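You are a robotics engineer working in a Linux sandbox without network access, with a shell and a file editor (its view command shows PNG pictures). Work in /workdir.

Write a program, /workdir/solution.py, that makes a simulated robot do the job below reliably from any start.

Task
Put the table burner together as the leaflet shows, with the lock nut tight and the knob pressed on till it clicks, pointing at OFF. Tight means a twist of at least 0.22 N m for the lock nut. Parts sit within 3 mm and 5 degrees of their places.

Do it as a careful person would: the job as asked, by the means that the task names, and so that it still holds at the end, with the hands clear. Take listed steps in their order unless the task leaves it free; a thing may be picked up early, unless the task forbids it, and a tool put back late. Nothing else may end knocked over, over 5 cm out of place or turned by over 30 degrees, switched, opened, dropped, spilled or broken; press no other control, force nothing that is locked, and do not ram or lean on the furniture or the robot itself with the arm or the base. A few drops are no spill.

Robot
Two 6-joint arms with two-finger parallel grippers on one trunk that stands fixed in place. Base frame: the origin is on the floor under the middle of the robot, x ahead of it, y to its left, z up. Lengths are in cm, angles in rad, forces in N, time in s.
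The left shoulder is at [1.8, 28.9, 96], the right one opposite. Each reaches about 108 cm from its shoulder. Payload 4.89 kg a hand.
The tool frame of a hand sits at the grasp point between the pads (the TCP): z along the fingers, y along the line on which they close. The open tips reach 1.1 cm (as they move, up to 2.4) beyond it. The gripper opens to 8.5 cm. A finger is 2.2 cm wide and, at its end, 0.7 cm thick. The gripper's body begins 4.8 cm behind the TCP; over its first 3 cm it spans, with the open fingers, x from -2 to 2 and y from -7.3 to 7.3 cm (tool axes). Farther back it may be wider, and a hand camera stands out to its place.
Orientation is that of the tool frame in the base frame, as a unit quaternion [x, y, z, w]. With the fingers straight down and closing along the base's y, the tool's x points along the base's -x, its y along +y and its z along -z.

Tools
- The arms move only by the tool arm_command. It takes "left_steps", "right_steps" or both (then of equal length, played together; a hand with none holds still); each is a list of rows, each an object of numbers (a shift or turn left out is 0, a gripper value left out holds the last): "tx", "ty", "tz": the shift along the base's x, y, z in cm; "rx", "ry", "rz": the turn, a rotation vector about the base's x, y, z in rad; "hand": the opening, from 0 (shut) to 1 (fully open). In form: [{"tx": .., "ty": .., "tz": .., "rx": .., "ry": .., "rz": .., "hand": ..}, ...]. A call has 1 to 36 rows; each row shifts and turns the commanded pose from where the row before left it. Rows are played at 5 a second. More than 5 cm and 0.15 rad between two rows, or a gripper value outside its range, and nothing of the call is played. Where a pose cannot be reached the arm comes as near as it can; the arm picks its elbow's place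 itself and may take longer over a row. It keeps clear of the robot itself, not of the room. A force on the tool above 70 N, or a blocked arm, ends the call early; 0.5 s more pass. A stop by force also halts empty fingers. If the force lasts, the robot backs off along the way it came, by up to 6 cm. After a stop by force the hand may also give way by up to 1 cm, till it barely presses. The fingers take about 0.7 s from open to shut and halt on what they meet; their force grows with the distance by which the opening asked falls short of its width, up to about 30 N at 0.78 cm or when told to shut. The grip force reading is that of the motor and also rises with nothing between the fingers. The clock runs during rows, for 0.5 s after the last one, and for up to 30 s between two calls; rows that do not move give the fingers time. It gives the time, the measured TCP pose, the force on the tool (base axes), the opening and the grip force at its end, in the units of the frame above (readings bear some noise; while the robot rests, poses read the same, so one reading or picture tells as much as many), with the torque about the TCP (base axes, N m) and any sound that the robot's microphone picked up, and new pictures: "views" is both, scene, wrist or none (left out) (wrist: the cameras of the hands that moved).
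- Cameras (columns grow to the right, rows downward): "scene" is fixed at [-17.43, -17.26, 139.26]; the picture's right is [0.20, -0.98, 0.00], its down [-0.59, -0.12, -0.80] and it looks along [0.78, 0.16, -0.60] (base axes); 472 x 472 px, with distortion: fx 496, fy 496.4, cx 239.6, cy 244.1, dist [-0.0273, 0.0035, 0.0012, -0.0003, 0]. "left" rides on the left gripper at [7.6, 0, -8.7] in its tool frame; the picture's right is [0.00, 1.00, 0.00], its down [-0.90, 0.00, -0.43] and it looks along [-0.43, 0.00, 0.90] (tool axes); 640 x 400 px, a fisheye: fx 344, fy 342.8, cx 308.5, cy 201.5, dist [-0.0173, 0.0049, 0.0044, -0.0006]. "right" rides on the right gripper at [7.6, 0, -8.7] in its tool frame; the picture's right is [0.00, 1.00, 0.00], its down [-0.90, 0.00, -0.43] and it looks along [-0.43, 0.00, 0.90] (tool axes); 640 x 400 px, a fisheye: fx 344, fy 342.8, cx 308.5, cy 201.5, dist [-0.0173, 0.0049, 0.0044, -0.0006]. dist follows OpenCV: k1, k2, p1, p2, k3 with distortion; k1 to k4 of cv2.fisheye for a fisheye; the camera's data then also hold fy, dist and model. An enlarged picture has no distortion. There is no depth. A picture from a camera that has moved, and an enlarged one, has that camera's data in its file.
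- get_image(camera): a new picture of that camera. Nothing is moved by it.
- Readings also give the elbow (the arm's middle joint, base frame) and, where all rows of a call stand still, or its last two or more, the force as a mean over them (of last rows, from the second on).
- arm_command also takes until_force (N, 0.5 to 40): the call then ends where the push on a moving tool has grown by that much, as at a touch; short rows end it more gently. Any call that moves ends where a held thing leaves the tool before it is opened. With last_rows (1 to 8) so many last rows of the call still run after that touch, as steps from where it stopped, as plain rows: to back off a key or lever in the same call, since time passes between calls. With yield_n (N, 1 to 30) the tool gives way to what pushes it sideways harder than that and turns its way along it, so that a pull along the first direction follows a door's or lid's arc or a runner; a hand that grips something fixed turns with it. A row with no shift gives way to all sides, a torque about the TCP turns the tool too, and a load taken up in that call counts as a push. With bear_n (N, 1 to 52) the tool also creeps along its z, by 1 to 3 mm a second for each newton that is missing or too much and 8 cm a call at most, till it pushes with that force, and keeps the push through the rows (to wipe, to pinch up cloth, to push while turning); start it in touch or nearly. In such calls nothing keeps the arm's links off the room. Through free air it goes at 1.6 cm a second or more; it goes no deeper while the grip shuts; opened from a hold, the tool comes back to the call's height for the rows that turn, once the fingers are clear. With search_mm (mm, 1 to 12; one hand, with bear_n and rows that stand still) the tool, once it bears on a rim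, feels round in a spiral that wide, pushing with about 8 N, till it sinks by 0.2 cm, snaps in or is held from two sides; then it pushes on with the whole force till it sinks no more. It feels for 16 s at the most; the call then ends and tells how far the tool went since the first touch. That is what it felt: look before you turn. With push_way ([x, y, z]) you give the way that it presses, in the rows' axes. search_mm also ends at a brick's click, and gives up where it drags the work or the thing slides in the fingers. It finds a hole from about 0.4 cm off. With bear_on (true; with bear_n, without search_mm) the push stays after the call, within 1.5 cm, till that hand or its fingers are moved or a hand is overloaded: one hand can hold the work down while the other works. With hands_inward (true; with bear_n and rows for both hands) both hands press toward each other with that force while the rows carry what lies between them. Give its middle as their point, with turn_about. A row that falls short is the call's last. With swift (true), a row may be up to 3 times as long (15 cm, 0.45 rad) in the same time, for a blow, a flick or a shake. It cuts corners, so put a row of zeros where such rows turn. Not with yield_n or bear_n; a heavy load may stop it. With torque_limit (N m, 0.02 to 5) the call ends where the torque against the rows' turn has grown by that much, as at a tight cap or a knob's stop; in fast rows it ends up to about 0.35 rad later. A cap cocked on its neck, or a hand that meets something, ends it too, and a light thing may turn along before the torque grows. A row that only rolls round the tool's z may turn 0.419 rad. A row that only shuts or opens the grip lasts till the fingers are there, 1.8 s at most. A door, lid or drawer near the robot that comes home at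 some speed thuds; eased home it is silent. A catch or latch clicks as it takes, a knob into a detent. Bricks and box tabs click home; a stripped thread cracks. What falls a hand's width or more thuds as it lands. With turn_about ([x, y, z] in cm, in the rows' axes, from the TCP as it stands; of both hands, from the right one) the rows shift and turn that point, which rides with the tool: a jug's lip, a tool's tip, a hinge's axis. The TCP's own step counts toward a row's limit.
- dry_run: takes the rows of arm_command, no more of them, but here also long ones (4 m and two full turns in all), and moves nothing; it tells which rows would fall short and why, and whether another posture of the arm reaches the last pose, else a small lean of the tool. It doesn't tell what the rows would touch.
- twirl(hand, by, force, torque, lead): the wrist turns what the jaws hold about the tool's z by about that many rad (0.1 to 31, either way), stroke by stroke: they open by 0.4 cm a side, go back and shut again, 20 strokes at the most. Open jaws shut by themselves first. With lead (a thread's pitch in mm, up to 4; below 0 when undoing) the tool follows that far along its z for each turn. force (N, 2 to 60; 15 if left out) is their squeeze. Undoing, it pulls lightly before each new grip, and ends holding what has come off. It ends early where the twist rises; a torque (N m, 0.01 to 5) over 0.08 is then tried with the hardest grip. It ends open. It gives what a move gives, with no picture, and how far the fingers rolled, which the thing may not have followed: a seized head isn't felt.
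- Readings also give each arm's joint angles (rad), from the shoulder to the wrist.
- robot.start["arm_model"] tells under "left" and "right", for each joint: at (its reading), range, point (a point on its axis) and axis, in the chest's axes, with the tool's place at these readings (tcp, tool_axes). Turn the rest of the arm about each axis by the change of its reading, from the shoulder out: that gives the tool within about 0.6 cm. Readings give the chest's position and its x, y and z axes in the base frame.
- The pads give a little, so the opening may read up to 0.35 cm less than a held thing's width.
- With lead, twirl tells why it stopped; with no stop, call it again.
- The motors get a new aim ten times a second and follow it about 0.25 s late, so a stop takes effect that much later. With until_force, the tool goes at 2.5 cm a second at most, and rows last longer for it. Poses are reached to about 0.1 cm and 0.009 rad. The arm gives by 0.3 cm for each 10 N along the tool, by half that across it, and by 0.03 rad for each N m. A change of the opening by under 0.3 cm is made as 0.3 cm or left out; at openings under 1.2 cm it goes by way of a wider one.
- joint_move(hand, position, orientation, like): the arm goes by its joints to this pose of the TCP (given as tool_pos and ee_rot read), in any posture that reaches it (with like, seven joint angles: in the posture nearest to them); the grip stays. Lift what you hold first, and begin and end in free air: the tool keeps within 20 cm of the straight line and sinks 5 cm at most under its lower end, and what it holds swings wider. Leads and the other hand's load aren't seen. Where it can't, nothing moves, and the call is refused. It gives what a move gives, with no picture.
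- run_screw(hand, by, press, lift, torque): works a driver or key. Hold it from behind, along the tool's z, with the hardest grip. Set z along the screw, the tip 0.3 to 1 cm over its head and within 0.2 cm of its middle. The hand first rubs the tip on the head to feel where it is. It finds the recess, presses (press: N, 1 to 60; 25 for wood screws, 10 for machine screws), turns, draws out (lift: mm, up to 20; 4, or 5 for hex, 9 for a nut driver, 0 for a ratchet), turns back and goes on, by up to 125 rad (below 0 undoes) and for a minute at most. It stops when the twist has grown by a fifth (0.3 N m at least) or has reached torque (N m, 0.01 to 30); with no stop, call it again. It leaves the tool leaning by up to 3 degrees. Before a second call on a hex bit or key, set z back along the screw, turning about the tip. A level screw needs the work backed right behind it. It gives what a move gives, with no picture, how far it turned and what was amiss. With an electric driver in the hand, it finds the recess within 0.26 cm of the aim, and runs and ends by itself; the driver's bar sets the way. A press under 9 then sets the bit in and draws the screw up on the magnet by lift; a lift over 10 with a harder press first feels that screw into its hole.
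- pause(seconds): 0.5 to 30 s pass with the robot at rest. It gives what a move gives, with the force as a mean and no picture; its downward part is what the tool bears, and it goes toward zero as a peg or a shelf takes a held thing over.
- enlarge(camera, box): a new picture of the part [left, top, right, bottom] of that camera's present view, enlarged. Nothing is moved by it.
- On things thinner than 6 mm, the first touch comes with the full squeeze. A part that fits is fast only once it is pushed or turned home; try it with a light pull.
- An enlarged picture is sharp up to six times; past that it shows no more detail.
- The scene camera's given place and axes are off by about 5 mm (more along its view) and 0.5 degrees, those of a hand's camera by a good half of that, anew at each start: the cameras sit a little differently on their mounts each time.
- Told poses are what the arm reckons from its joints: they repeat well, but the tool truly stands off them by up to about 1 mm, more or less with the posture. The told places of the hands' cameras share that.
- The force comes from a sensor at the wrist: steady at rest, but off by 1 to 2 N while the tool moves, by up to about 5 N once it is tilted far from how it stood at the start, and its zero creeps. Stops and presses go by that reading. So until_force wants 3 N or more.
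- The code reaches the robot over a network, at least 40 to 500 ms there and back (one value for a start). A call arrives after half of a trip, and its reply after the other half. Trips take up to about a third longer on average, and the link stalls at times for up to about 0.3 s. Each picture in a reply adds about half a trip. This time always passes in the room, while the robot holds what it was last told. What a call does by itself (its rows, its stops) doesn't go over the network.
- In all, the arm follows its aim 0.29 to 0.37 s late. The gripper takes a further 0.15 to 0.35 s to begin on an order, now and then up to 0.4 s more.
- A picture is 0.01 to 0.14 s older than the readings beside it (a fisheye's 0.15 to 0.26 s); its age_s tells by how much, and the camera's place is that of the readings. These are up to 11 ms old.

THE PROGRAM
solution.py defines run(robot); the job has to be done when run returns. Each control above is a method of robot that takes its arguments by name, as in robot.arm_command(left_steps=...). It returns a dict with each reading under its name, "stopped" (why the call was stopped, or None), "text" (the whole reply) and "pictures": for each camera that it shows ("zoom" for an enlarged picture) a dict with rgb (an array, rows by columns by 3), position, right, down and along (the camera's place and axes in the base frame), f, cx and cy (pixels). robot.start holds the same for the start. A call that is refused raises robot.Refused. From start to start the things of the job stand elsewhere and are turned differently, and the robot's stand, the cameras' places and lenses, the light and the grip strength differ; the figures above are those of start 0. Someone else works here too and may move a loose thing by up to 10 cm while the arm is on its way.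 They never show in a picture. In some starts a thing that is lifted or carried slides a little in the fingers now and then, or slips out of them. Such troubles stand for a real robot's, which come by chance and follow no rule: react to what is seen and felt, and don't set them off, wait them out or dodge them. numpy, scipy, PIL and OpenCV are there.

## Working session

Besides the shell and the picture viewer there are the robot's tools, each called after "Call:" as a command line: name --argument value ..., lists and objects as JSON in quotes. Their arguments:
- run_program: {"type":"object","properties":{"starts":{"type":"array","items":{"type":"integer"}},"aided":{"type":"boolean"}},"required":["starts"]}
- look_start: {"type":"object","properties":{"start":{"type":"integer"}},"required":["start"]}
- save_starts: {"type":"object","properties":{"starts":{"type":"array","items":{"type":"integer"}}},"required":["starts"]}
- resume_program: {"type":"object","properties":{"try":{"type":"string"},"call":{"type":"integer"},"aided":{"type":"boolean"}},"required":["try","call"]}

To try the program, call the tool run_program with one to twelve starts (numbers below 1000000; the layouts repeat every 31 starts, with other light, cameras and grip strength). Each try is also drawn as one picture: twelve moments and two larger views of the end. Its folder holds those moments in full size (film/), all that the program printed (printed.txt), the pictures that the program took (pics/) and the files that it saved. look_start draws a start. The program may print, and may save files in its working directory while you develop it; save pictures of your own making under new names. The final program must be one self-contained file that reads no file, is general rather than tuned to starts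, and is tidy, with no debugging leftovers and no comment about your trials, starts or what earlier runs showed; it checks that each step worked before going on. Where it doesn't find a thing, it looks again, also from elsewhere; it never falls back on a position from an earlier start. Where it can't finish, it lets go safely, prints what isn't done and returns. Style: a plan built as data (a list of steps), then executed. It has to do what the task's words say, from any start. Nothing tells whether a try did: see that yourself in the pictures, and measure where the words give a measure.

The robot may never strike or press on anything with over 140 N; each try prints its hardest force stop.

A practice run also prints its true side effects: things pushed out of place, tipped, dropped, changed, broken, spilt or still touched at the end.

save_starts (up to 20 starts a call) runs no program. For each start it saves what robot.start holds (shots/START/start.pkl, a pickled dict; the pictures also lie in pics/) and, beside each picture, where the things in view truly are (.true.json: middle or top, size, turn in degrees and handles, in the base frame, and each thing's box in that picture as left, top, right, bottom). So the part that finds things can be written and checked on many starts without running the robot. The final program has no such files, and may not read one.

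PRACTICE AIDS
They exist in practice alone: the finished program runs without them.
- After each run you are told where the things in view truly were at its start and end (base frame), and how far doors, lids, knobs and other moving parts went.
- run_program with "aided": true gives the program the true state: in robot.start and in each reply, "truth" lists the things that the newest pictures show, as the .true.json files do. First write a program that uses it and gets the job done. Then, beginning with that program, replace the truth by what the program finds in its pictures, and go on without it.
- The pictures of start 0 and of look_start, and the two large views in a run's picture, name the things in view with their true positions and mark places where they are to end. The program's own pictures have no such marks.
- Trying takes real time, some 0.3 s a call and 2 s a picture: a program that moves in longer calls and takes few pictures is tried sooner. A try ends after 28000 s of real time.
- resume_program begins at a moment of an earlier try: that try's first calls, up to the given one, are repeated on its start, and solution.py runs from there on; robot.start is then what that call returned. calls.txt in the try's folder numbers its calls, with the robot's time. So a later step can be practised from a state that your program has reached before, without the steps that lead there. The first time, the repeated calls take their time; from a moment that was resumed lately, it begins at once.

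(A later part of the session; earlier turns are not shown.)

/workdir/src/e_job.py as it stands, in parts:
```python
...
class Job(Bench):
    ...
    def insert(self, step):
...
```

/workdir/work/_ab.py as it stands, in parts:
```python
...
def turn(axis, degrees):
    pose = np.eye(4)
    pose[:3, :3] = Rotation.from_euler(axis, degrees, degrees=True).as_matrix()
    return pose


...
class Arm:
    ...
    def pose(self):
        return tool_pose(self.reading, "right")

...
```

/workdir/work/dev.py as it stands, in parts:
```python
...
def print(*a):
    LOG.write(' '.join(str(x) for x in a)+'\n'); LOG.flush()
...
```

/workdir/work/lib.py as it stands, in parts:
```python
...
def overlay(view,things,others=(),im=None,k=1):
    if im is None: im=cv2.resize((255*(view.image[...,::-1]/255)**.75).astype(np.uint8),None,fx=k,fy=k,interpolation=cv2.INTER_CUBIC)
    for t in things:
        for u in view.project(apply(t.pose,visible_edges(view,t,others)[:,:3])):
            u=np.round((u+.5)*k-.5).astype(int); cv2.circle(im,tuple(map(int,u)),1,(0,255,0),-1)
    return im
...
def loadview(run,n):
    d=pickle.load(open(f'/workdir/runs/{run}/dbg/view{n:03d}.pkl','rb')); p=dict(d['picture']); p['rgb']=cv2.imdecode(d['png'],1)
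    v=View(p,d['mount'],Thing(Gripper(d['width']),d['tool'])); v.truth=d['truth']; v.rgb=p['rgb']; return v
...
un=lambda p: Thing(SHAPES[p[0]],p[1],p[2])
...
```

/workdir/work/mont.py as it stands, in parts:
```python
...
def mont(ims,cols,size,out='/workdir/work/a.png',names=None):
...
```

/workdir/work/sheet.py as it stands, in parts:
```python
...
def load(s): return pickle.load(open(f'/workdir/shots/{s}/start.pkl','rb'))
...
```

```bash
cd /workdir && cat src/e_job.py; cat work/debug.py
```

```text
# ---------------------------------------------------------------------------------------------
# Knowing what is where
# ---------------------------------------------------------------------------------------------

TABLE_GUESS = 74.0
LOOKOUTS = [shift(x, y, z) @ turn("z", angle) @ DOWN for x, y, z, angle in [
    (52, -6, 104, 0), (30, -7, 103, 0), (72, -6, 101, 0), (70, -20, 102, 25), (42, -18, 102, 60), (62, 4, 104, -50)]]
CALIBRATION = [(0, 25), (100, 5), (50, -15), (-50, -15), (-100, 5)]
GOOD = 0.62
KNOB, SUPPORT, BLOCK = SHAPES["gas knob"], SHAPES["pan support"], SHAPES["block"]


def around(thing, margin):
    """Points that take in the thing with a margin."""
    points = apply(thing.pose, thing.shape.edges[::3, :3])
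    return np.vstack([points + step for step in np.vstack([np.eye(3), -np.eye(3)]) * margin])


class Bench:
    """The body, the parts on it, around it and in the hand, and the ways to look for them."""

    def __init__(self, arm):
        self.arm = arm
        self.body = None
        self.done = []
        self.loose = []
        self.places = []
        self.hold = None

    @property
    def table(self):
        return self.body.pose[2, 3] - Body.HEIGHT if self.body else TABLE_GUESS

    def seated(self, step):
        return Thing(step.shape, self.body.pose @ step.seat)

    def held(self):
        return replace(self.hold, pose=self.arm.pose @ self.hold.pose)

    def things(self):
        return [self.body, *map(self.seated, self.done), *self.loose] if self.body else []

    def room(self, points):
        """How far each point stays from all known things, up to 4 cm."""
        return np.min([thing.distance(points) for thing in self.things()] + [np.full(points.shape[:-1], 4.0)], axis=0)

    def travel(self, goal, width=None, margin=2.5):
        """Goes to the goal, as high as it takes for the hand and its load to pass over everything."""
        start, opening = self.arm.pose, max(self.arm.width, width or 0.0)
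        load = apply(self.hold.pose, self.hold.shape.skin) if self.hold else np.empty((0, 3))
        for height in self.table + np.arange(8, 28):
            ends = drawn_in(raised(start, height)), drawn_in(raised(goal, height))
            path = [drawn_in(between(*ends, share)) for share in np.linspace(0, 1, 25)]
            points = np.vstack([np.vstack([outline(pose, opening), apply(pose, load)]) for pose in path])
            if min(self.room(points).min(), points[:, 2].min() - self.table) > margin:
                break
        self.arm.move(*path[::8], goal, stride=3.0 if self.hold else 4.5, width=width)

    def examine(self, thing, spread, margin=1.0):
        """The thing as an enlarged picture shows it near its supposed pose."""
        view = self.arm.look(around(thing, margin))
        seen = track(view, thing, spread, [other for other in self.things() if other is not thing])
        return marked(view, seen) if thing.shape is KNOB and lean(seen.pose) < 40 else seen

    def on_table(self, thing):
        return lean(thing.pose) < 0.5 and abs(thing.pose[2, 3] - self.table) < 0.3

    def calibrate(self):
        """Finds the body and, from several views of it, how the camera sits on the hand."""
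        view = self.find_body()
        body, views = self.body, []
        for angle, pitch in CALIBRATION:
            self.arm.move(self.arm.aimed_at(place(body.pose), 28, angle, pitch))
            views.append(self.arm.look(around(body, 0.5)))
        self.body, change = calibrate(views + [view], body)
        self.arm.mount = self.arm.mount @ change
        if self.body.match < GOOD:
            raise Trouble("the views of the burner body do not agree")

    def find_body(self):
        height, body = self.table + Body.HEIGHT, SHAPES["body"]
        for lookout in LOOKOUTS:
            self.travel(lookout, None if self.hold else OPEN)
            view = self.arm.look()
            hiding = [self.held()] if self.hold else []
            for guess in search(view, body, standing(body, height, range(-30, 31, 5)), (0.5, 0.5, 0.4, 0, 0, 4), hiding):
                if guess.match > 0.35:
                    self.body = guess
                    return view
        raise Failure("the burner body is not to be seen")

    def check_body(self):
        """Makes sure that the body still stands where it was."""
        hiding = [*map(self.seated, self.done), *([self.held()] if self.hold else [])]
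        seen = track(self.arm.look(), self.body, (0.15, 0.15, 0, 0, 0, 0.5), hiding)
        if seen.match < 0.4 or apart(seen.pose, self.body.pose) > 0.25:
            before = self.body
            self.find_body()
            guess = replace(self.body, pose=moved_to(self.body.pose, (*self.body.pose[:2, 3], before.pose[2, 3])))
            hiding = [*map(self.seated, self.done), *([self.held()] if self.hold else [])]
            seen = track(self.arm.look(around(guess, 1.0)), guess, (0.5, 0.5, 0, 0, 0, 2), hiding)
            self.body = before
            if seen.match > GOOD and np.abs(untwist(inverse(before.pose) @ seen.pose) / (1, 1, 1, 5, 5, 5)).max() > 0.2:
                self.body = seen
            raise Trouble("the burner body had to be looked for again")

    def survey(self, shapes, lookouts):
        """Looks for these things standing on the table, from as many lookouts as it takes."""
        missing = sorted(shapes, key=lambda shape: -shape.radius)
        for lookout in lookouts:
            if missing:
                self.travel(lookout, OPEN)
                view = self.arm.look()
                missing = [shape for shape in missing if not self.spot_standing(shape, view)]
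        return not missing

    def spot_standing(self, shape, view):
        spread = (0.5, 0.5, 0.1, 0, 0, 0 if shape.symmetric else 4)
        poses = standing(shape, self.table, (0,) if shape.symmetric else range(-45, 46, 5))
        for guess in search(view, shape, poses, spread, self.things()):
            near = np.linalg.norm(place(guess.pose) - place(view.camera)) < 50
            if guess.match > 0.4 and near and self.room(apply(guess.pose, shape.face)).min() > 0:
                seen = self.examine(guess, spread)
                if seen.match > GOOD:
                    self.loose.append(seen)
                    return True
        return False

    def spot_fallen(self, shape, view, centre, reach):
        poses = fallen(shape, self.things(), self.table, centre, reach)
        spread = (0.6, 0.6, 0.6, 7, 7, 0 if shape.symmetric else 7)
        guesses = [guess for guess in search(view, shape, poses, spread, self.things(), 12) if guess.match > 0.35]
        if guesses:
            close = self.arm.look(around(guesses[0], 2.0))
            fits = [track(close, guess, spread, self.things()) for guess in guesses[:5]]
            seen = max(fits, key=lambda fit: fit.match)
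            if seen.match > GOOD:
                self.loose.insert(0, seen)
                return True
        return False

    def take_stock(self):
        """Finds the block anew and the supports that stand in it."""
        self.loose = [thing for thing in self.loose if thing.shape not in (BLOCK, SUPPORT)]
        if self.survey([BLOCK], LOOKOUTS[2:] + LOOKOUTS[:2]):
            block = self.loose[-1]
            self.travel(self.arm.aimed_at(block.middle(), 30, 0, 10))
            view = self.arm.look(around(block, 6.0))
            for slot in Block.SLOTS:
                seen = track(view, Thing(SUPPORT, block.pose @ slot), (0.3, 0.3, 0.1, 1.5, 2, 3), self.things())
                if seen.match > GOOD:
                    self.loose.append(seen)

    def known(self, shape):
        return next((thing for thing in self.loose if thing.shape is shape), None)

    def find(self, shape, near):
        """Looks for a part: first around the point where it was last seen, if any, then everywhere."""
        if near is not None:
            centre = np.r_[near[:2], self.table + 3]
            for angle, distance in [(0, 33), (70, 30), (-70, 30)]:
                self.travel(self.arm.aimed_at(centre, distance, angle), OPEN)
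                if self.spot_fallen(shape, self.arm.look(), centre, 13):
                    return self.known(shape)
        if shape is SUPPORT:
            self.take_stock()
        else:
            self.survey([shape], LOOKOUTS)
        for lookout in LOOKOUTS:
            if not self.known(shape):
                self.travel(lookout, OPEN)
                self.spot_fallen(shape, self.arm.look(), apply(lookout, (-7, 0, 0)), 22)
        return self.known(shape)


# ---------------------------------------------------------------------------------------------
# Doing it
# ---------------------------------------------------------------------------------------------

ATTEMPTS = 8
SPARE = 1.4
NUT_TORQUE = 0.33
KNOB_PUSH = 24.0


class Job(Bench):
    def __init__(self, robot):
        super().__init__(Arm(robot))
        self.grip = None
        self.last_seen = None

    def prepare(self):
        park_left_arm(self.arm.robot)
        self.arm.move(LOOKOUTS[0], width=OPEN)
        for _ in range(3):
            try:
                self.calibrate()
                self.survey([step.shape for step in PLAN if step.shape.symmetric] + [BLOCK], LOOKOUTS[1:] + LOOKOUTS[:1])
                break
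            except Trouble as trouble:
                print(f"Looking around again: {trouble}")
        else:
            raise Failure("the work could not be surveyed")
        self.places = [place(thing.pose) for thing in self.loose if 5 < thing.shape.radius < 9]
        if self.known(BLOCK):
            self.loose += [Thing(SUPPORT, self.known(BLOCK).pose @ slot) for slot in Block.SLOTS]

    # --- taking a part ---

    def effort(self, tool, width):
        """How awkward it is to have the hand at this pose; infinite where it can't be there."""
        tilt = lean(tool @ DOWN)
        over_the_edge = tool[1, 2] > 0.6
        if tilt > (58 if over_the_edge else 43) or not -140 < yaw(tool) < 170 or not in_reach(shift(z=3) @ tool):
            return np.inf
        points = np.vstack([outline(tool @ shift(z=-back), width + SPARE) for back in (0, 1.5, 4)])
        room = self.room(points).min()
        if room < 0.08 or points[:, 2].min() < self.table:
            return np.inf
        return tilt / 10 + abs(yaw(tool)) / 60 + 8 * max(0.0, 0.7 - room) + abs(tool[1, 3] - self.body.pose[1, 3]) / 10

    def best_grip(self, pose, grips):
        efforts = [self.effort(pose @ grip.tool, grip.width) + 10 * (not grip.fits) for grip in grips]
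        return grips[int(np.argmin(efforts))], min(efforts)

    def close_in(self, tool):
        """Brings the open fingers down around a part."""
        self.arm.move(tool @ shift(z=-2.0))
        if self.arm.feel(tool, stride=0.5) and np.linalg.norm(place(tool) - place(self.arm.pose)) > 0.3:
            raise Trouble("the fingers met something on their way down")

    def pick(self, step, thing):
        self.loose.remove(thing)
        self.last_seen = thing.middle()
        if self.on_table(thing):
            spread = (0.6, 0.6, 0.03, 0, 0, 0)
        else:
            spread = (0.4, 0.4, 0.2, 2, 2, 0 if step.shape.symmetric else 3)
        grip, effort = self.best_grip(thing.pose, step.grips)
        if np.isinf(effort):
            raise Trouble("it lies where the hand can't take it")
        self.loose.append(thing)
        self.travel(drawn_in(thing.pose @ grip.tool @ shift(z=-4.5)), grip.width + SPARE)
        self.loose.remove(thing)
        seen = self.examine(thing, spread)
        if seen.match < GOOD - 0.1:
            raise Trouble("it is not where it was")
        if step.shape is KNOB and abs(wrap(heading(inverse(thing.pose) @ seen.pose))) > 25:
            self.loose.insert(0, seen)
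            raise Trouble("it calls for another grip")
        self.close_in(seen.pose @ grip.tool)
        self.arm.grip(0.0)
        if not max(0.5 * grip.width, grip.width - 0.45) < self.arm.width < grip.width + 0.35:
            self.arm.grip(grip.width + SPARE)
            raise Trouble("the fingers did not close on it as they should")
        self.grip, self.hold = grip, replace(seen, pose=inverse(self.arm.pose) @ seen.pose)
        self.arm.move(shift(z=3.0) @ self.arm.pose, stride=0.6)

    def check_hold(self):
        if self.hold and self.arm.width < 0.5 * self.grip.width:
            self.last_seen, self.hold = self.held().middle(), None
            raise Trouble("it has slipped out of the fingers")

    def measure_hold(self):
        """Sees how the part sits in the fingers, allowing for a slide only where the picture calls for it."""
        self.check_hold()
        tool, held = self.arm.pose, self.held()
        pads = moved_to(turn("z", yaw(tool)), apply(tool, (0, 0, fingertip(self.grip.width) - 0.8)))
        view, fits = self.arm.look(around(held, 1.0)), []
        for spread, doubt in [((0.04, 0.08, 0.04, 0.5, 0.4, 0.5), 0.0), ((0.15, 0.08, 0.3, 3, 3, 1), 0.03),
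                              ((0.5, 0.15, 0.7, 12, 12, 2), 0.08)]:
            if not fits or max(fits)[0] < 0.9 - 2 * doubt:
                fit = track(view, held, spread, self.things(), pads)
                fits.append((fit.match - doubt, doubt, fit))
        seen = max(fits)[-1]
        if seen.shape is KNOB and self.grip.fits:
            seen = max(marked(view, seen), seen, key=lambda thing: thing.match)
        self.hold = replace(seen if seen.match > 0.5 else held, pose=inverse(tool) @ (seen if seen.match > 0.5 else held).pose, match=seen.match)

    def let_go(self, play):
        self.arm.grip(self.grip.width + play)
        thing, self.hold = self.held(), None
        self.last_seen = thing.middle()
        self.arm.move(drawn_in(self.arm.pose @ shift(z=-4)), stride=1.0)
        return thing

    def set_down(self, step):
        """Lays the held part on a free place of the table, so that it can be taken better from there."""
        options = []
        for rank, lie in enumerate(step.shape.lies):
            for spot in self.places:
                for angle in range(0, 360, 20):
                    pose = turn("z", angle) @ lie @ shift(*-step.shape.middle)
                    pose = shift(*spot[:2], self.table - apply(pose, step.shape.skin)[:, 2].min()) @ pose
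                    effort = self.effort(pose @ inverse(self.hold.pose), self.grip.width)
                    if np.isfinite(effort) and self.room(apply(pose, step.shape.skin)).min() > 1.0:
                        if step.shape is SUPPORT:
                            effort += min(30, self.best_grip(pose, [grip for grip in step.grips if grip.fits])[1])
                        options.append((effort + 20 * rank * step.shape.symmetric, len(options), pose))
        if not options:
            raise Trouble("there is no place to set it down")
        tool = min(options)[-1] @ inverse(self.hold.pose)
        self.travel(drawn_in(shift(z=3.0) @ tool))
        self.check_hold()
        self.arm.feel(shift(z=-1.0) @ tool, force=4.0)
        self.check_hold()
        self.let_go(SPARE)

    # --- putting it on ---

    def tool_for(self, pose):
        """The tool pose that brings the held part to this pose, turned as suits the hand if the part is round."""
        goal = pose @ inverse(self.hold.pose)
        if self.hold.shape.symmetric and self.hold.shape is not KNOB:
            goal = pose @ turn("z", -yaw(goal)) @ inverse(self.hold.pose)
        return goal

    def gap(self, step):
        return self.held().pose[2, 3] - self.seated(step).pose[2, 3]

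    def insert(self, step):
        seat = self.seated(step).pose
        aside = place(self.tool_for(seat))[:2] - place(seat)[:2]
        sway = np.linalg.norm(aside) / 5 * step.shape.symmetric
        if step.play < 0.5:
            seat = shift(*0.06 * aside / np.linalg.norm(aside)) @ seat
        over = max(step.depth, 3.3 * (step.play < 0.5)) + 2.0 + sway
        self.travel(self.tool_for(shift(z=over) @ seat), margin=1.5 + sway)
        self.check_hold()
        self.check_body()
        self.measure_hold()
        self.arm.move(self.tool_for(shift(z=step.depth + 0.8) @ seat), stride=1.0)
        self.measure_hold()
        self.arm.feel(self.tool_for(shift(z=step.depth + 0.3) @ seat))
        self.arm.feel(self.tool_for(shift(z=-0.3) @ seat))
        self.check_hold()
        note("gap", self.gap(step))
        if self.gap(step) > step.short:
            self.arm.play(still(2), bear_n=10, search_mm=4, push_way=[0, 0, -1])
            self.check_hold()
            note("gap after search", self.gap(step))
        if self.gap(step) > step.short:
            raise Trouble("it does not go into its place")
        return self.let_go(step.play)

    def screw(self, step, nut):
        """Runs the nut down its thread until the wrist feels the torque."""
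        grip = step.grips[0]
        tool = moved_to(np.eye(4), (*self.seated(step).pose[:2, 3], nut.pose[2, 3])) @ grip.tool
        self.travel(tool @ shift(z=-4), grip.width + SPARE, margin=1.0)
        self.close_in(tool)
        if self.tightened:
            self.arm.twirl(by=-7, lead=-1.5)
        self.tightened = any("torque asked" in self.arm.twirl(by=31, lead=1.5, torque=NUT_TORQUE) for _ in range(4))
        self.arm.move(shift(z=4) @ self.arm.pose, stride=1.0)
        if not self.tightened:
            raise Trouble("it does not come tight")

    def click(self, step, knob):
        """Presses the knob home with the shut fingers, then turns it to OFF if it points elsewhere."""
        seat = self.seated(step)
        if not self.arm.clicked:
            top = seat.pose @ shift(z=KNOB.height + fingertip(0.0)) @ DOWN
            self.travel(top @ shift(z=-3.0), 0.0, margin=0.5)
            self.arm.move(top @ shift(z=-0.8))
            self.arm.feel(top @ shift(z=1.6), force=KNOB_PUSH, stride=0.15)
            self.arm.move(top @ shift(z=-3.0), stride=1.0)
            if not self.arm.clicked:
                raise Trouble("it does not click")
        self.travel(seat.pose @ step.grips[0].tool @ shift(z=-4.5), step.grips[0].width + SPARE, margin=1.0)
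        knob = self.examine(seat, (0.15, 0.15, 0.15, 1, 1, 0))
        error = heading(inverse(seat.pose) @ knob.pose)
        if knob.match > GOOD and abs(error) > 2.0:
            start = error - 90 * round(error / 180 + 0.001 * np.sign(error))
            tool = seat.pose @ turn("z", start) @ step.grips[0].tool
            self.arm.move(tool @ shift(z=-4.5))
            self.close_in(tool)
            self.arm.grip(0.0)
            goal = seat.pose @ turn("z", start - error) @ inverse(seat.pose @ turn("z", start)) @ self.arm.pose
            self.arm.play(rows_along(self.arm.pose, [goal], 1.0) + still(2), torque_limit=0.4)
            self.arm.grip(step.grips[0].width + SPARE)
            self.arm.move(shift(z=4) @ self.arm.pose, stride=1.0)

    def offset(self, step, thing):
        """How far the thing is off its seat, as a share of what is allowed: level, in height, and in angle."""
        gap = inverse(self.seated(step).pose) @ thing.pose
        spin = 0.0 if step.shape.symmetric and step.shape is not KNOB else abs(heading(gap)) / 3.5
        tilt = lean(gap) / (2.0 if step.shape.symmetric and step.shape.radius > 5 else 4.8)
        return np.hypot(*gap[:2, 3]) / 0.27, abs(gap[2, 3]) / 0.27, tilt, spin

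    def confirm(self, step):
        """Tells whether the part is seen in its seat, from one side or else from another."""
        seat = self.seated(step)
        for angle in (0, 60):
            if step.shape.symmetric:
                self.travel(self.arm.aimed_at(seat.middle(), 24, angle), OPEN, margin=1.0)
            else:
                self.travel(self.arm.aimed_at(seat.middle(), 22, wrap(heading(seat.pose) - np.sign(heading(seat.pose)) * (45 + angle))), OPEN, margin=1.0)
            guess = seat if step.shape.symmetric else replace(seat, pose=seat.pose @ turn("y", 2.5))
            seen = self.examine(guess, (0.2, 0.2, 0.3, 2, 2, 0 if step.shape.symmetric else 2))
            note("confirm", step.part, untwist(inverse(seat.pose) @ seen.pose), seen.match)
            if seen.match > GOOD and max(self.offset(step, seen)) < 1:
                return True
        return False

    def attempt(self, step):
        """Takes the step on from wherever the part is; returns whether it is done."""
        self.check_hold()
        if not self.hold:
            thing = self.known(step.shape) or self.find(step.shape, self.last_seen)
            if thing is None:
                raise Failure(f"the {step.part} is not to be seen")
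            level, height, tilt, _ = self.offset(step, thing)
            if level < 1.5 and tilt < 1.5 and height * 0.27 < step.short + 0.2:
                self.loose.remove(thing)
            else:
                self.pick(step, thing)
        if self.hold:
            self.measure_hold()
            if not self.grip.fits or self.hold.match < 0.5:
                self.set_down(step)
                return False
            thing = self.insert(step)
        if step.finish:
            getattr(self, step.finish)(step, thing)
        if not self.confirm(step):
            raise Trouble("it is not seen in its place")
        return True

    def carry_out(self, step):
        self.last_seen, self.tightened, self.arm.clicked = None, False, False
        for _ in range(ATTEMPTS):
            try:
                if self.attempt(step):
                    self.done.append(step)
                    return
            except Trouble as trouble:
                print(f"The {step.part}: {trouble}")
                self.back_off()
        raise Failure(f"the {step.part} could not be put on")

    def back_off(self):
        if self.hold and self.arm.width < 0.5 * self.grip.width:
            self.last_seen, self.hold = self.held().middle(), None
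        way = shift(z=3) @ self.arm.pose if self.hold else self.arm.pose @ shift(z=-3)
        self.arm.play(rows_along(self.arm.pose, [drawn_in(way)], 1.0) + still(1))


def run(robot):
    job = Job(robot)
    try:
        job.prepare()
        for step in PLAN[len(job.done):]:
            job.carry_out(step)
    except Failure as failure:
        print(f"Not finished: {failure}")
    job.travel(LOOKOUTS[0])
    job.arm.look()


# ======================= development layer =======================
import pickle as _pk, time as _time, traceback as _tb, os as _os
np.set_printoptions(precision=2, suppress=True, linewidth=200)
_LOG = open("log.txt", "a"); _S = dict(n=0, t=0.0, pic=0, truth={}, recs=[])
_os.makedirs("dbg", exist_ok=True)
def note(*a):
    _LOG.write("[%d %.0fs] " % (_S["n"], _S["t"]) + " ".join(("%.2f" % x) if isinstance(x, float) else str(x) for x in a) + "\n"); _LOG.flush()
def _brief(text):
    return " | ".join(l for l in text.split("\n") if not l.startswith(("left", "right_", "right joints", "chest", "time_s")))[:600]
def _name(shape):
    return next((k for k, v in SHAPES.items() if v is shape), "?")
class _Robot:
    def __init__(s, r): s.r = r; s.start = r.start; s.Refused = r.Refused
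    def __getattr__(s, name):
        f = getattr(s.r, name)
        def call(**k):
            _S["n"] += 1
            r = f(**k); _S["t"] = r.get("time_s", _S["t"]) or _S["t"]
            for t in r.get("truth") or []: _S["truth"][t["name"] + (str(round(t["centre"][1])) if t["name"] == "pan support" else "")] = t
            _S["last_truth"] = r.get("truth")
            if name in ("get_image", "enlarge"): return r
            rows = k.get("right_steps", []); o = {a: b for a, b in k.items() if "steps" not in a}
            hand = [round(x["hand"] * 8.53, 2) for x in rows if "hand" in x]
            note("   ", name, len(rows), o or "", hand or "", r.get("right_tool_pos"), "F", r.get("right_ft_force"), "M", r.get("right_wrist_torque"), "w", r.get("right_width"), r.get("right_gripper_force"), _brief(r["text"]))
            return r
        return call
def _pack(t): return (_name(t.shape), t.pose, t.match)
def _draw(view, things, others, label):
    im = (255 * (view.image[..., ::-1] / 255) ** .7).astype(np.uint8).copy()
    for t, c in things:
        for u in view.project(apply(t.pose, visible_edges(view, t, others)[:, :3])):
            cv2.circle(im, tuple(map(int, np.round(u))), 1, c, -1)
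    cv2.imwrite("dbg/%03d_%s.jpg" % (_S["n"], label.replace(" ", "_")), im, [cv2.IMWRITE_JPEG_QUALITY, 88])
_vinit = View.__init__
def _vi(self, picture, mount, hand):
    _vinit(self, picture, mount, hand); self.n = _S["n"]
    _pk.dump(dict(picture={k: v for k, v in picture.items() if k != "rgb"}, png=cv2.imencode(".jpg", picture["rgb"], [cv2.IMWRITE_JPEG_QUALITY, 97])[1], mount=mount, width=hand.shape.half * 2, tool=hand.pose, truth=_S.get("last_truth")), open("dbg/view%03d.pkl" % self.n, "wb"))
View.__init__ = _vi
_track = track
def track(view, thing, spread, others=(), frame=None):
    t0 = _time.process_time(); r = _track(view, thing, spread, others, frame); n = _name(thing.shape)
    tr = [t for t in (_S.get("last_truth") or []) if t["name"].endswith(n)]
    tr = min(tr, key=lambda t: np.linalg.norm(t["centre"] - r.middle())) if tr else None
    note("track", n, "at", place(r.pose), "lean %.1f head %.1f" % (lean(r.pose), heading(r.pose)), "change", untwist(inverse(thing.pose) @ r.pose), "match", r.match, "colour", colour_share(view, r, others), "%.1fs" % (_time.process_time() - t0),
         ("TRUE", tr["centre"], tr["foot_top_z"], tr["yaw"], tr["tilt"]) if tr else "")
    _draw(view, [(r, (0, 255, 0))], others, n)
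    _S["recs"].append((view.n, _pack(thing), np.array(spread), [_pack(o) for o in others], _pack(r), frame)); _pk.dump(_S["recs"], open("dbg/tracks.pkl", "wb"))
    return r
_search = search
def search(view, shape, *a, **k):
    t0 = _time.process_time(); r = _search(view, shape, *a, **k); note("search", _name(shape), [(t.middle().round(1).tolist(), round(lean(t.pose)), round(t.match, 2)) for t in r[:5]], "%.1fs" % (_time.process_time() - t0)); return r
_cal = calibrate
def calibrate(views, body):
    b, m = _cal(views, body); note("calibrate", untwist(b.pose), b.match, untwist(m)); return b, m
_tinit = Trouble.__init__
def _ti(self, *a):
    _tinit(self, *a); note("TROUBLE", *a)
Trouble.__init__ = _ti
_carry = Job.carry_out
def _co(self, step):
    i = PLAN.index(step); note("==== STEP", i, step.part)
    _pk.dump(dict(i=i, call=_S["n"], body=_pack(self.body), mount=self.arm.mount, eye=self.arm.eye, lens=self.arm.lens.__dict__, loose=[_pack(v) for v in self.loose], places=self.places), open("dbg/state%02d.pkl" % i, "wb"))
    return _carry(self, step)
Job.carry_out = _co
_RESUME = None
def _resume(robot):
    import base64; st = _pk.loads(base64.b64decode(_RESUME)); un = lambda p: Thing(SHAPES[p[0]], p[1], p[2])
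    def ainit(self, robot):
        self.robot, self.reading, self.mount, self.eye = robot, robot.arm_command(right_steps=still(1)), st["mount"], st["eye"]
        self.clicked = False; self.lens = Lens.__new__(Lens); self.lens.__dict__.update(st["lens"])
    Arm.__init__ = ainit; _S["n"] = st["call"]
    def prep(self):
        self.body = un(st["body"]); self.loose = [un(v) for v in st["loose"]]; self.places = st["places"]; self.done = list(PLAN[:st["i"]])
    Job.prepare = prep
_run = run
def run(robot):
    if _RESUME: _resume(robot)
    try:
        _run(_Robot(robot)); note("END")
    except Exception:
        note(_tb.format_exc()); print(_tb.format_exc()[-600:])
```

```bash
cd /workdir && cat work/lib.py work/t_sup.py work/mont.py work/sum.py; ls runs; ls runs/014_start6 runs/014_start6/dbg | head -120; grep -n "STEP 8" -A60 runs/014_start6/log.txt | cut -c1-330
```

```text
import pickle,json,glob,time
src=''.join(open(f).read() for f in sorted(glob.glob('/workdir/src/[a-z]_*.py')))
exec(compile(src,'/workdir/work/_ab.py','exec')); open('/workdir/work/_ab.py','w').write(src)
from mont import mont
np.set_printoptions(precision=2,suppress=True,linewidth=170)
def toolpose(p,q):
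    T=np.eye(4); T[:3,:3]=Rotation.from_quat(q).as_matrix(); T[:3,3]=p; return T
def overlay(view,things,others=(),im=None,k=1):
    if im is None: im=cv2.resize((255*(view.image[...,::-1]/255)**.75).astype(np.uint8),None,fx=k,fy=k,interpolation=cv2.INTER_CUBIC)
    for t in things:
        for u in view.project(apply(t.pose,visible_edges(view,t,others)[:,:3])):
            u=np.round((u+.5)*k-.5).astype(int); cv2.circle(im,tuple(map(int,u)),1,(0,255,0),-1)
    return im
def truth(s):
    T={}
    for c in ['scene','left','right']:
        for x in json.load(open(f'/workdir/shots/{s}/pics/000_{c}.true.json'))['things']:
            if x['name']=='pan support': T.setdefault('sup',{})[round(x['centre'][1])]=x
            else: T[x['name']]=x
    return T
def loadview(run,n):
    d=pickle.load(open(f'/workdir/runs/{run}/dbg/view{n:03d}.pkl','rb')); p=dict(d['picture']); p['rgb']=cv2.imdecode(d['png'],1)
    v=View(p,d['mount'],Thing(Gripper(d['width']),d['tool'])); v.truth=d['truth']; v.rgb=p['rgb']; return v
def note(*a): print(*a)
un=lambda p: Thing(SHAPES[p[0]],p[1],p[2])
def nm(shape): return next(k for k,v in SHAPES.items() if v is shape)
import sys; sys.path.insert(0,'/workdir/work')
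from lib import *
un=lambda p: Thing(SHAPES[p[0]],p[1],p[2])
hold=None
for n,th,sp,ot,r,fr in pickle.load(open('/workdir/runs/011_start1/dbg/tracks.pkl','rb')):
    if th[0]=='pan support' and fr is not None:
        v=loadview('011_start1',n); tool=v.hand.pose
        if n in (181,199,216,234): hold=inverse(tool)@th[1]; print()
        t=Thing(SHAPES[th[0]],tool@hold)
        a=track(v,t,(0.02,0.08,0.02,0.5,0.2,0.5),[un(o) for o in ot],fr)
        b=track(v,t,(0.25,0.08,0.25,0.5,2,0.5),[un(o) for o in ot],fr)
        tr=min([x for x in v.truth if x['name']=='pan support'],key=lambda x:np.linalg.norm(x['centre']-t.middle()))
        print(n,'tight',untwist(inverse(t.pose)@a.pose),round(a.match,2),'loose',untwist(inverse(t.pose)@b.pose),round(b.match,2),'true-prior',np.array(tr['centre'])-apply(t.pose,(2.4,0,3.7)))
import sys,cv2,numpy as np
# usage: mont.py cols size files...
def mont(ims,cols,size,out='/workdir/work/a.png',names=None):
    T=[]
    for i,im in enumerate(ims):
        s=size/im.shape[1]
        im=cv2.resize(im,None,fx=s,fy=s,interpolation=cv2.INTER_AREA if s<1 else cv2.INTER_CUBIC)[:, :size].copy()
        if names: cv2.putText(im,names[i],(4,16),0,0.5,(0,255,255),1)
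        T.append(im)
    rows=[]
    for i in range(0,len(T),cols):
        r=T[i:i+cols]; H=max(t.shape[0] for t in r)
        r=[np.pad(t,((0,H-t.shape[0]),(0,size-t.shape[1]),(0,0))) for t in r]
        while len(r)<cols: r.append(r[0]*0)
        rows.append(np.hstack(r))
    cv2.imwrite(out,np.vstack(rows))
if __name__=='__main__':
    f=sys.argv[3:]
    mont([cv2.imread(x) for x in f],int(sys.argv[1]),int(sys.argv[2]),names=[x.split('/')[-1][:-4] for x in f])
import sys,glob,re
for d in sorted(glob.glob(f'/workdir/runs/{sys.argv[1]}_*'),key=lambda d:int(d.split('start')[1])):
    print('##',d.split('/')[-1]); out=[]
    for l in open(d+'/log.txt'):
        l=l.rstrip()
        if '==== STEP' in l: out.append('\n '+l.split(']')[0]+'] '+l.split('STEP ')[1][:14]+':')
        elif '] gap' in l: out.append(' g'+l.split()[-1])
        elif '] confirm' in l: out.append(' c['+re.sub(r'\s+',' ',l.split('[')[2]))
        elif 'TROUBLE' in l: out.append(' !!'+l.split(']')[0][1:]+l.split('TROUBLE')[1][:75]+'!!')
        elif 'Error' in l or 'END' in l or 'DROP' in l: out.append(' '+l[:150])
    t=''.join(out)
    if len(sys.argv)>2: t='\n'.join(x for x in t.split('\n') if '!!' in x or 'Error' in x or 'END' in x or 'DROP' in x or x.count(' c[')>1)
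    print(t)
003_start7
004_start30
005_start22
006_start22
006_start5
007_start22
008_start22
009_start0
009_start22
009_start3
010_start0
010_start1
010_start2
010_start22
010_start3
010_start4
011_start1
012_start1
013_start1
014_start6
014_start8
runs/014_start6:
calls.txt
dbg
film
film.png
log.txt
pics
printed.txt
solution.py

runs/014_start6/dbg:
014_body.jpg
017_drip_dish.jpg
018_burner_base.jpg
019_gas_knob.jpg
020_lock_nut.jpg
023_block.jpg
024_enamel_ring.jpg
025_large_flame_crown.jpg
026_small_enamel_disc.jpg
027_small_flame_crown.jpg
029_drip_dish.jpg
034_drip_dish.jpg
036_body.jpg
037_drip_dish.jpg
039_drip_dish.jpg
045_drip_dish.jpg
047_burner_base.jpg
052_burner_base.jpg
054_body.jpg
055_burner_base.jpg
057_burner_base.jpg
063_burner_base.jpg
065_lock_nut.jpg
070_lock_nut.jpg
072_body.jpg
073_lock_nut.jpg
075_lock_nut.jpg
088_lock_nut.jpg
090_small_flame_crown.jpg
095_small_flame_crown.jpg
097_body.jpg
098_small_flame_crown.jpg
100_small_flame_crown.jpg
106_small_flame_crown.jpg
108_small_enamel_disc.jpg
113_small_enamel_disc.jpg
115_body.jpg
116_small_enamel_disc.jpg
118_small_enamel_disc.jpg
124_small_enamel_disc.jpg
126_large_flame_crown.jpg
131_large_flame_crown.jpg
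133_body.jpg
134_large_flame_crown.jpg
136_large_flame_crown.jpg
142_large_flame_crown.jpg
144_enamel_ring.jpg
149_enamel_ring.jpg
151_body.jpg
152_enamel_ring.jpg
154_enamel_ring.jpg
160_enamel_ring.jpg
162_gas_knob.jpg
167_gas_knob.jpg
169_body.jpg
170_gas_knob.jpg
172_gas_knob.jpg
182_gas_knob.jpg
184_gas_knob.jpg
186_pan_support.jpg
191_pan_support.jpg
193_body.jpg
194_pan_support.jpg
196_pan_support.jpg
202_pan_support.jpg
204_pan_support.jpg
207_pan_support.jpg
212_pan_support.jpg
214_body.jpg
215_pan_support.jpg
217_pan_support.jpg
222_pan_support.jpg
224_body.jpg
225_pan_support.jpg
227_pan_support.jpg
232_pan_support.jpg
234_body.jpg
235_pan_support.jpg
237_pan_support.jpg
242_pan_support.jpg
244_body.jpg
245_pan_support.jpg
247_pan_support.jpg
252_pan_support.jpg
254_body.jpg
255_pan_support.jpg
257_pan_support.jpg
262_pan_support.jpg
264_body.jpg
265_pan_support.jpg
267_pan_support.jpg
272_pan_support.jpg
274_body.jpg
275_pan_support.jpg
277_pan_support.jpg
state00.pkl
state01.pkl
state02.pkl
state03.pkl
state04.pkl
state05.pkl
state06.pkl
state07.pkl
state08.pkl
tracks.pkl
view004.pkl
view006.pkl
view008.pkl
view010.pkl
232:[184 552s] ==== STEP 8 pan support
233-[185 559s]     arm_command 16  [2.61] [88.31, 3.01, 86.15] F [0.0, -0.8, -0.4] M [0.11, -0.05, 0.03] w 2.56 0.00 
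234-[186 559s] track pan support at [89.05  2.92 74.46] lean 2.8 head -7.1 change [-0.    0.06 -0.01  0.07 -0.2   0.06] match 0.94 colour 1.00 0.6s ('TRUE', [91.5, 2.7, 78.1], [74.3, 82.0], 173.0, 2)
235-[187 561s]     arm_command 3   [88.89, 2.96, 83.72] F [0.4, -0.9, 0.4] M [0.13, 0.04, 0.03] w 2.56 0.20 
236-[188 563s]     arm_command 5 {'until_force': 5.0}  [89.39, 2.89, 81.85] F [0.3, -1.1, 0.8] M [0.16, 0.04, 0.05] w 2.56 0.20 
237-[189 565s]     arm_command 2  [0.0] [89.39, 2.89, 81.84] F [0.2, -0.8, 0.7] M [0.16, 0.02, 0.05] w 1.20 28.90 
238-[190 567s]     arm_command 7   [89.42, 2.82, 84.83] F [0.7, -1.1, -2.4] M [0.16, 0.03, 0.04] w 1.20 28.90 
239-[191 567s] track pan support at [89.1   2.84 77.48] lean 2.5 head -7.2 change [ 0.03 -0.01  0.03  0.09 -0.26 -0.09] match 0.93 colour 1.00 0.5s ('TRUE', [91.5, 2.6, 81.1], [77.3, 84.9], 173.0, 3)
240-[192 574s]     arm_command 22   [48.42, 4.36, 91.17] F [0.8, -0.6, -1.6] M [0.12, 0.06, 0.0] w 1.20 29.60 
241-[193 574s] track body at [55.52 -3.34 80.01] lean 0.1 head -1.3 change [-0.05 -0.01  0.    0.   -0.    0.02] match 0.88 colour 1.00 0.6s ('TRUE', [55.5, -4.5, 78.8], [74.0, 83.6], -1.0, 0)
242-[194 574s] track pan support at [48.43  4.35 83.82] lean 0.3 head -46.4 change [ 0.03  0.02  0.01  0.03 -0.12  0.21] match 0.93 colour 1.00 0.6s ('TRUE', [50.0, 2.8, 87.6], [83.8, 91.3], 134.0, 0)
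243-[195 578s]     arm_command 4   [48.26, 4.29, 89.99] F [0.9, -0.9, -1.4] M [0.16, 0.08, -0.02] w 1.20 28.60 
244-[196 578s] track pan support at [48.28  4.23 82.6 ] lean 0.1 head -46.5 change [-0.    0.01 -0.04  0.06  0.25 -0.08] match 0.84 colour 1.00 0.6s ('TRUE', [49.8, 2.6, 86.3], [82.6, 90.0], 134.0, 0)
245-[197 580s]     arm_command 3 {'until_force': 5.0}  [48.36, 4.34, 89.45] F [1.1, -0.9, -1.8] M [0.15, 0.09, -0.01] w 1.20 28.70 
246-[198 583s]     arm_command 9 {'until_force': 5.0}  [48.32, 4.31, 87.34] F [1.7, -1.6, -2.3] M [0.18, 0.13, 0.0] w 1.20 29.00 stopped in row 9 (right hand): the force on the tool changed by as much as was asked; the commanded pose now lies on the row's line, as far along as the tool got
247-[198 583s] gap -0.05
248-[199 585s]     arm_command 2  [2.21] [48.32, 4.3, 87.36] F [1.6, -1.2, -0.1] M [0.19, 0.16, -0.02] w 2.23 0.00 
249-[200 587s]     arm_command 7   [47.43, 5.21, 91.2] F [1.1, -1.4, -0.9] M [0.18, 0.06, -0.01] w 2.23 0.10 
250-[201 592s]     arm_command 13  [8.53] [47.62, 3.22, 96.05] F [0.9, -0.7, -0.2] M [0.11, 0.11, 0.01] w 8.52 0.00 
251-[202 592s] track pan support at [48.69  4.38 79.71] lean 2.7 head -46.4 change [ 0.19  0.35 -0.29  1.94 -0.76 -0.04] match 0.67 colour 0.92 0.6s ('TRUE', [50.0, 2.5, 83.6], [79.8, 87.5], 134.0, 3)
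252-[202 592s] confirm pan support [ 0.17  0.35 -0.3   1.94  1.74 -0.08] 0.67
253-[203 596s]     arm_command 13  [8.53] [48.45, 1.64, 96.1] F [0.3, -0.2, 0.0] M [0.04, 0.02, 0.02] w 8.52 0.20 
254-[204 596s] track pan support at [48.36  4.55 79.77] lean 3.7 head -45.3 change [-0.17  0.23 -0.25  0.89  1.06  0.99] match 0.65 colour 0.92 0.7s ('TRUE', [50.0, 2.5, 83.6], [79.8, 87.5], 134.0, 3)
255-[204 596s] confirm pan support [-0.18  0.23 -0.24  0.91  3.56  0.98] 0.65
256-[204 596s] TROUBLE it is not seen in its place
257-[205 599s]     arm_command 4   [48.42, 1.64, 99.1] F [1.0, -0.2, -0.1] M [0.05, 0.12, 0.02] w 8.52 0.20 
258-[206 604s]     arm_command 16  [2.61] [88.19, -1.52, 86.26] F [1.2, -0.9, -0.5] M [0.14, 0.12, 0.03] w 2.64 0.10 
259-[207 604s] track pan support at [88.52 -1.43 74.44] lean 3.1 head -7.2 change [ 0.03  0.08 -0.03  0.13  0.09 -0.02] match 0.93 colour 1.00 0.6s ('TRUE', [91.0, -1.7, 78.1], [74.3, 82.0], 173.0, 3)
260-[208 607s]     arm_command 3   [88.61, -1.48, 83.78] F [0.5, -0.5, -0.5] M [0.08, 0.02, 0.01] w 2.64 0.00 
261-[209 609s]     arm_command 6 {'until_force': 5.0}  [88.99, -1.54, 81.75] F [0.6, -0.3, 1.1] M [0.05, 0.09, 0.02] w 2.64 0.10 
262-[210 611s]     arm_command 2  [0.0] [88.99, -1.53, 81.77] F [0.5, 0.0, 1.1] M [0.05, 0.1, 0.02] w 1.20 28.60 
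263-[211 613s]     arm_command 7   [89.05, -1.5, 84.74] F [0.1, -0.4, -2.2] M [0.06, -0.02, 0.01] w 1.20 28.40 
264-[212 613s] track pan support at [88.62 -1.44 77.42] lean 2.9 head -7.8 change [ 0.04 -0.03  0.02  0.31 -0.22 -0.54] match 0.96 colour 1.00 0.7s ('TRUE', [91.0, -1.7, 81.1], [77.2, 84.9], 173.0, 3)
265-[213 620s]     arm_command 22   [48.72, 4.51, 91.72] F [12.9, 8.7, 4.7] M [0.83, -0.61, -0.01] w 1.24 29.00 
266-[214 620s] track body at [55.48 -3.31 80.01] lean 0.1 head -1.3 change [-0.09  0.02  0.    0.   -0.    0.01] match 0.81 colour 0.91 0.7s ('TRUE', [55.5, -4.5, 78.8], [74.0, 83.6], -1.0, 0)
267-[215 620s] track pan support at [48.97  4.9  84.39] lean 3.9 head -46.5 change [-0.02  0.17 -0.01  1.24  0.1  -0.05] match 0.88 colour 1.00 0.6s ('TRUE', [50.4, 3.1, 88.1], [84.4, 91.9], 134.0, 4)
268-[216 624s]     arm_command 4   [48.67, 4.61, 90.22] F [20.1, 17.6, 8.0] M [1.0, -0.79, -0.09] w 1.40 28.90 
269-[217 624s] track pan support at [48.96  4.94 82.86] lean 4.1 head -46.2 change [ 0.04  0.36 -0.02  3.16 -0.08  0.21] match 0.80 colour 1.00 0.7s ('TRUE', [50.3, 3.2, 86.6], [82.8, 90.4], 134.0, 5)
270-[217 624s] track pan support at [49.09  4.96 82.78] lean 5.1 head -46.2 change [ 0.12  0.47 -0.11  4.01 -1.43  0.26] match 0.90 colour 1.00 0.4s ('TRUE', [50.3, 3.2, 86.6], [82.8, 90.4], 134.0, 5)
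271-[218 627s]     arm_command 4 {'until_force': 5.0}  [48.76, 4.74, 90.07] F [7.2, 4.7, -4.0] M [0.72, -0.38, 0.03] w 1.32 28.90 stopped in row 3 (right hand): the force on the tool changed by as much as was asked; the commanded pose now lies on the row's line, as far along as the tool got
272-[219 628s]     arm_command 11 {'until_force': 5.0}  [48.85, 4.84, 90.08] F [4.7, 2.6, -3.8] M [0.47, -0.33, 0.05] w 1.20 28.90 stopped in row 3 (right hand): the force on the tool changed by as much as was asked; the commanded pose now lies on the row's line, as far along as the tool got
273-[219 628s] gap 2.64
274-[220 646s]     arm_command 2 {'bear_n': 10, 'search_mm': 4, 'push_way': [0, 0, -1]}  [49.06, 4.77, 90.07] F [3.9, 2.2, 6.5] M [0.22, 0.0, -0.02] w 1.20 29.30 the right tool went since the first touch: [0.22, -0.09, 0.02]
275-[220 646s] gap after search 2.62
276-[220 646s] TROUBLE it does not go into its place
277-[221 648s]     arm_command 4   [48.94, 4.71, 92.68] F [3.8, 1.7, -3.7] M [0.31, -0.2, 0.02] w 1.20 28.60 
278-[222 648s] track pan support at [49.14  4.93 85.15] lean 3.2 head -46.0 change [-0.04 -0.29 -0.06 -2.1   0.46  0.99] match 0.61 colour 1.00 0.7s ('TRUE', [50.4, 3.1, 88.9], [85.2, 92.7], 133.0, 0)
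279-[222 648s] track pan support at [48.95  4.67 85.07] lean 1.8 head -47.0 change [ 0.01 -0.61 -0.11 -5.13 -0.57 -0.04] match 0.90 colour 1.00 0.3s ('TRUE', [50.4, 3.1, 88.9], [85.2, 92.7], 133.0, 0)
280-[223 652s]     arm_command 7   [48.75, 4.36, 91.82] F [9.7, 8.7, 2.8] M [0.69, -0.56, 0.01] w 1.27 28.80 
281-[224 652s] track body at [55.37 -3.39 80.01] lean 0.1 head -0.9 change [-0.2  -0.06  0.    0.   -0.    0.44] match 0.82 colour 0.91 0.6s ('TRUE', [55.4, -4.6, 78.8], [74.0, 83.6], -1.0, 0)
282-[225 652s] track pan support at [48.86  4.74 84.19] lean 3.4 head -46.3 change [ 0.02  0.17 -0.03  1.82 -0.01  0.1 ] match 0.87 colour 1.00 0.6s ('TRUE', [50.3, 3.0, 88.0], [84.1, 91.8], 134.0, 4)
283-[226 656s]     arm_command 4   [48.73, 4.4, 90.56] F [16.4, 13.9, 6.9] M [0.82, -0.68, -0.05] w 1.40 28.60 
284-[227 656s] track pan support at [48.8   4.78 82.9 ] lean 3.2 head -46.3 change [-0.    0.35 -0.03  2.69  0.1   0.07] match 0.76 colour 1.00 0.5s ('TRUE', [50.3, 3.1, 86.7], [82.8, 90.5], 135.0, 5)
285-[227 656s] track pan support at [48.91  4.84 82.86] lean 4.3 head -46.1 change [ 0.03  0.47 -0.07  3.7  -0.63  0.22] match 0.84 colour 1.00 0.3s ('TRUE', [50.3, 3.1, 86.7], [82.8, 90.5], 135.0, 5)
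286-[228 658s]     arm_command 4 {'until_force': 5.0}  [48.82, 4.57, 90.21] F [6.9, 5.5, -4.7] M [0.55, -0.6, 0.04] w 1.40 28.50 stopped in row 4 (right hand): the force on the tool changed by as much as was asked; the commanded pose now lies on the row's line, as far along as the tool got
287-[229 660s]     arm_command 11 {'until_force': 5.0}  [48.92, 4.74, 90.3] F [5.7, 3.8, -3.7] M [0.45, -0.38, 0.05] w 1.24 28.60 stopped in row 3 (right hand): the force on the tool changed by as much as was asked; the commanded pose now lies on the row's line, as far along as the tool got
288-[229 660s] gap 2.60
289-[230 674s]     arm_command 2 {'bear_n': 10, 'search_mm': 4, 'push_way': [0, 0, -1]}  [49.93, 5.41, 89.61] F [0.3, -0.7, -1.2] M [0.13, 0.0, 0.0] w 1.20 29.10 the right tool went since the first touch: [1.01, 0.56, -0.4]
290-[230 674s] gap after search 1.90
291-[230 674s] TROUBLE it does not go into its place
292-[231 676s]     arm_command 4   [49.94, 5.4, 92.61] F [0.7, -0.5, -2.5] M [0.09, 0.03, -0.02] w 1.20 28.70 
```

View /workdir/start0/pics/000_scene.png

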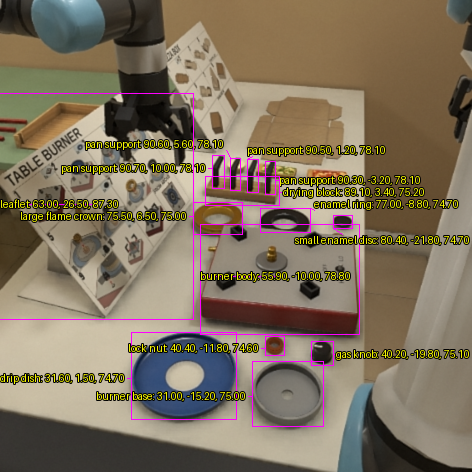

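```bash
cd /workdir/work && cat > t_sup2.py <<'E'
import sys; sys.path.insert(0,'/workdir/work')
from lib import *
ims=[]
for run,ns in (('014_start6',(202,204)),('014_start8',(206,208))):
    for n,th,sp,ot,r,fr in pickle.load(open(f'/workdir/runs/{run}/dbg/tracks.pkl','rb')):
        if n in ns:
            v=loadview(run,n); t=un(th); t.pose=t.pose@turn('y',0.5)
            print(n,v.rgb.shape,[x for x in v.truth if x['name']=='pan support'])
            im=(255*(v.rgb[...,::-1]/255.)**.55).astype(np.uint8).copy()
            ims.append(im.copy()); ims.append(overlay(v,[t],[un(o) for o in ot],im))
mont(ims[:4],2,700)
E
python3 t_sup2.py
```

```text
202 (640, 640, 3) [{'name': 'pan support', 'centre': [89.9, -10.4, 78.1], 'size': [6.8, 1.2, 7.4], 'yaw': 173.0, 'tilt': 3, 'foot_top_z': [74.3, 82.0]}, {'name': 'pan support', 'centre': [90.4, -6.1, 78.1], 'size': [6.8, 1.2, 7.4], 'yaw': 173.0, 'tilt': 3, 'foot_top_z': [74.3, 82.0]}, {'name': 'pan support', 'centre': [91.0, -1.7, 78.1], 'size': [6.8, 1.2, 7.4], 'yaw': 173.0, 'tilt': 3, 'foot_top_z': [74.3, 82.0]}, {'name': 'pan support', 'centre': [50.0, 2.5, 83.6], 'size': [6.8, 1.2, 7.4], 'yaw': 134.0, 'tilt': 3, 'foot_top_z': [79.8, 87.5]}]
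204 (640, 640, 3) [{'name': 'pan support', 'centre': [89.9, -10.4, 78.1], 'size': [6.8, 1.2, 7.4], 'yaw': 173.0, 'tilt': 3, 'foot_top_z': [74.3, 82.0]}, {'name': 'pan support', 'centre': [90.4, -6.1, 78.1], 'size': [6.8, 1.2, 7.4], 'yaw': 173.0, 'tilt': 3, 'foot_top_z': [74.3, 82.0]}, {'name': 'pan support', 'centre': [91.0, -1.7, 78.1], 'size': [6.8, 1.2, 7.4], 'yaw': 173.0, 'tilt': 3, 'foot_top_z': [74.3, 82.0]}, {'name': 'pan support', 'centre': [50.0, 2.5, 83.6], 'size': [6.8, 1.2, 7.4], 'yaw': 134.0, 'tilt': 3, 'foot_top_z': [79.8, 87.5]}]
206 (640, 640, 3) [{'name': 'pan support', 'centre': [90.7, -4.0, 78.1], 'size': [6.8, 1.2, 7.4], 'yaw': -175.0, 'tilt': 3, 'foot_top_z': [74.3, 82.0]}, {'name': 'pan support', 'centre': [90.3, 0.4, 78.1], 'size': [6.8, 1.2, 7.4], 'yaw': -175.0, 'tilt': 3, 'foot_top_z': [74.3, 82.0]}, {'name': 'pan support', 'centre': [89.9, 4.8, 78.1], 'size': [6.8, 1.2, 7.4], 'yaw': -175.0, 'tilt': 3, 'foot_top_z': [74.3, 82.0]}, {'name': 'pan support', 'centre': [51.8, 2.0, 83.6], 'size': [6.8, 1.2, 7.4], 'yaw': 136.0, 'tilt': 3, 'foot_top_z': [79.8, 87.5]}]
208 (640, 640, 3) [{'name': 'pan support', 'centre': [90.7, -4.0, 78.1], 'size': [6.8, 1.2, 7.4], 'yaw': -175.0, 'tilt': 3, 'foot_top_z': [74.3, 82.0]}, {'name': 'pan support', 'centre': [90.3, 0.4, 78.1], 'size': [6.8, 1.2, 7.4], 'yaw': -175.0, 'tilt': 3, 'foot_top_z': [74.3, 82.0]}, {'name': 'pan support', 'centre': [89.9, 4.8, 78.1], 'size': [6.8, 1.2, 7.4], 'yaw': -175.0, 'tilt': 3, 'foot_top_z': [74.3, 82.0]}, {'name': 'pan support', 'centre': [51.8, 2.0, 83.6], 'size': [6.8, 1.2, 7.4], 'yaw': 136.0, 'tilt': 3, 'foot_top_z': [79.8, 87.5]}]
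```

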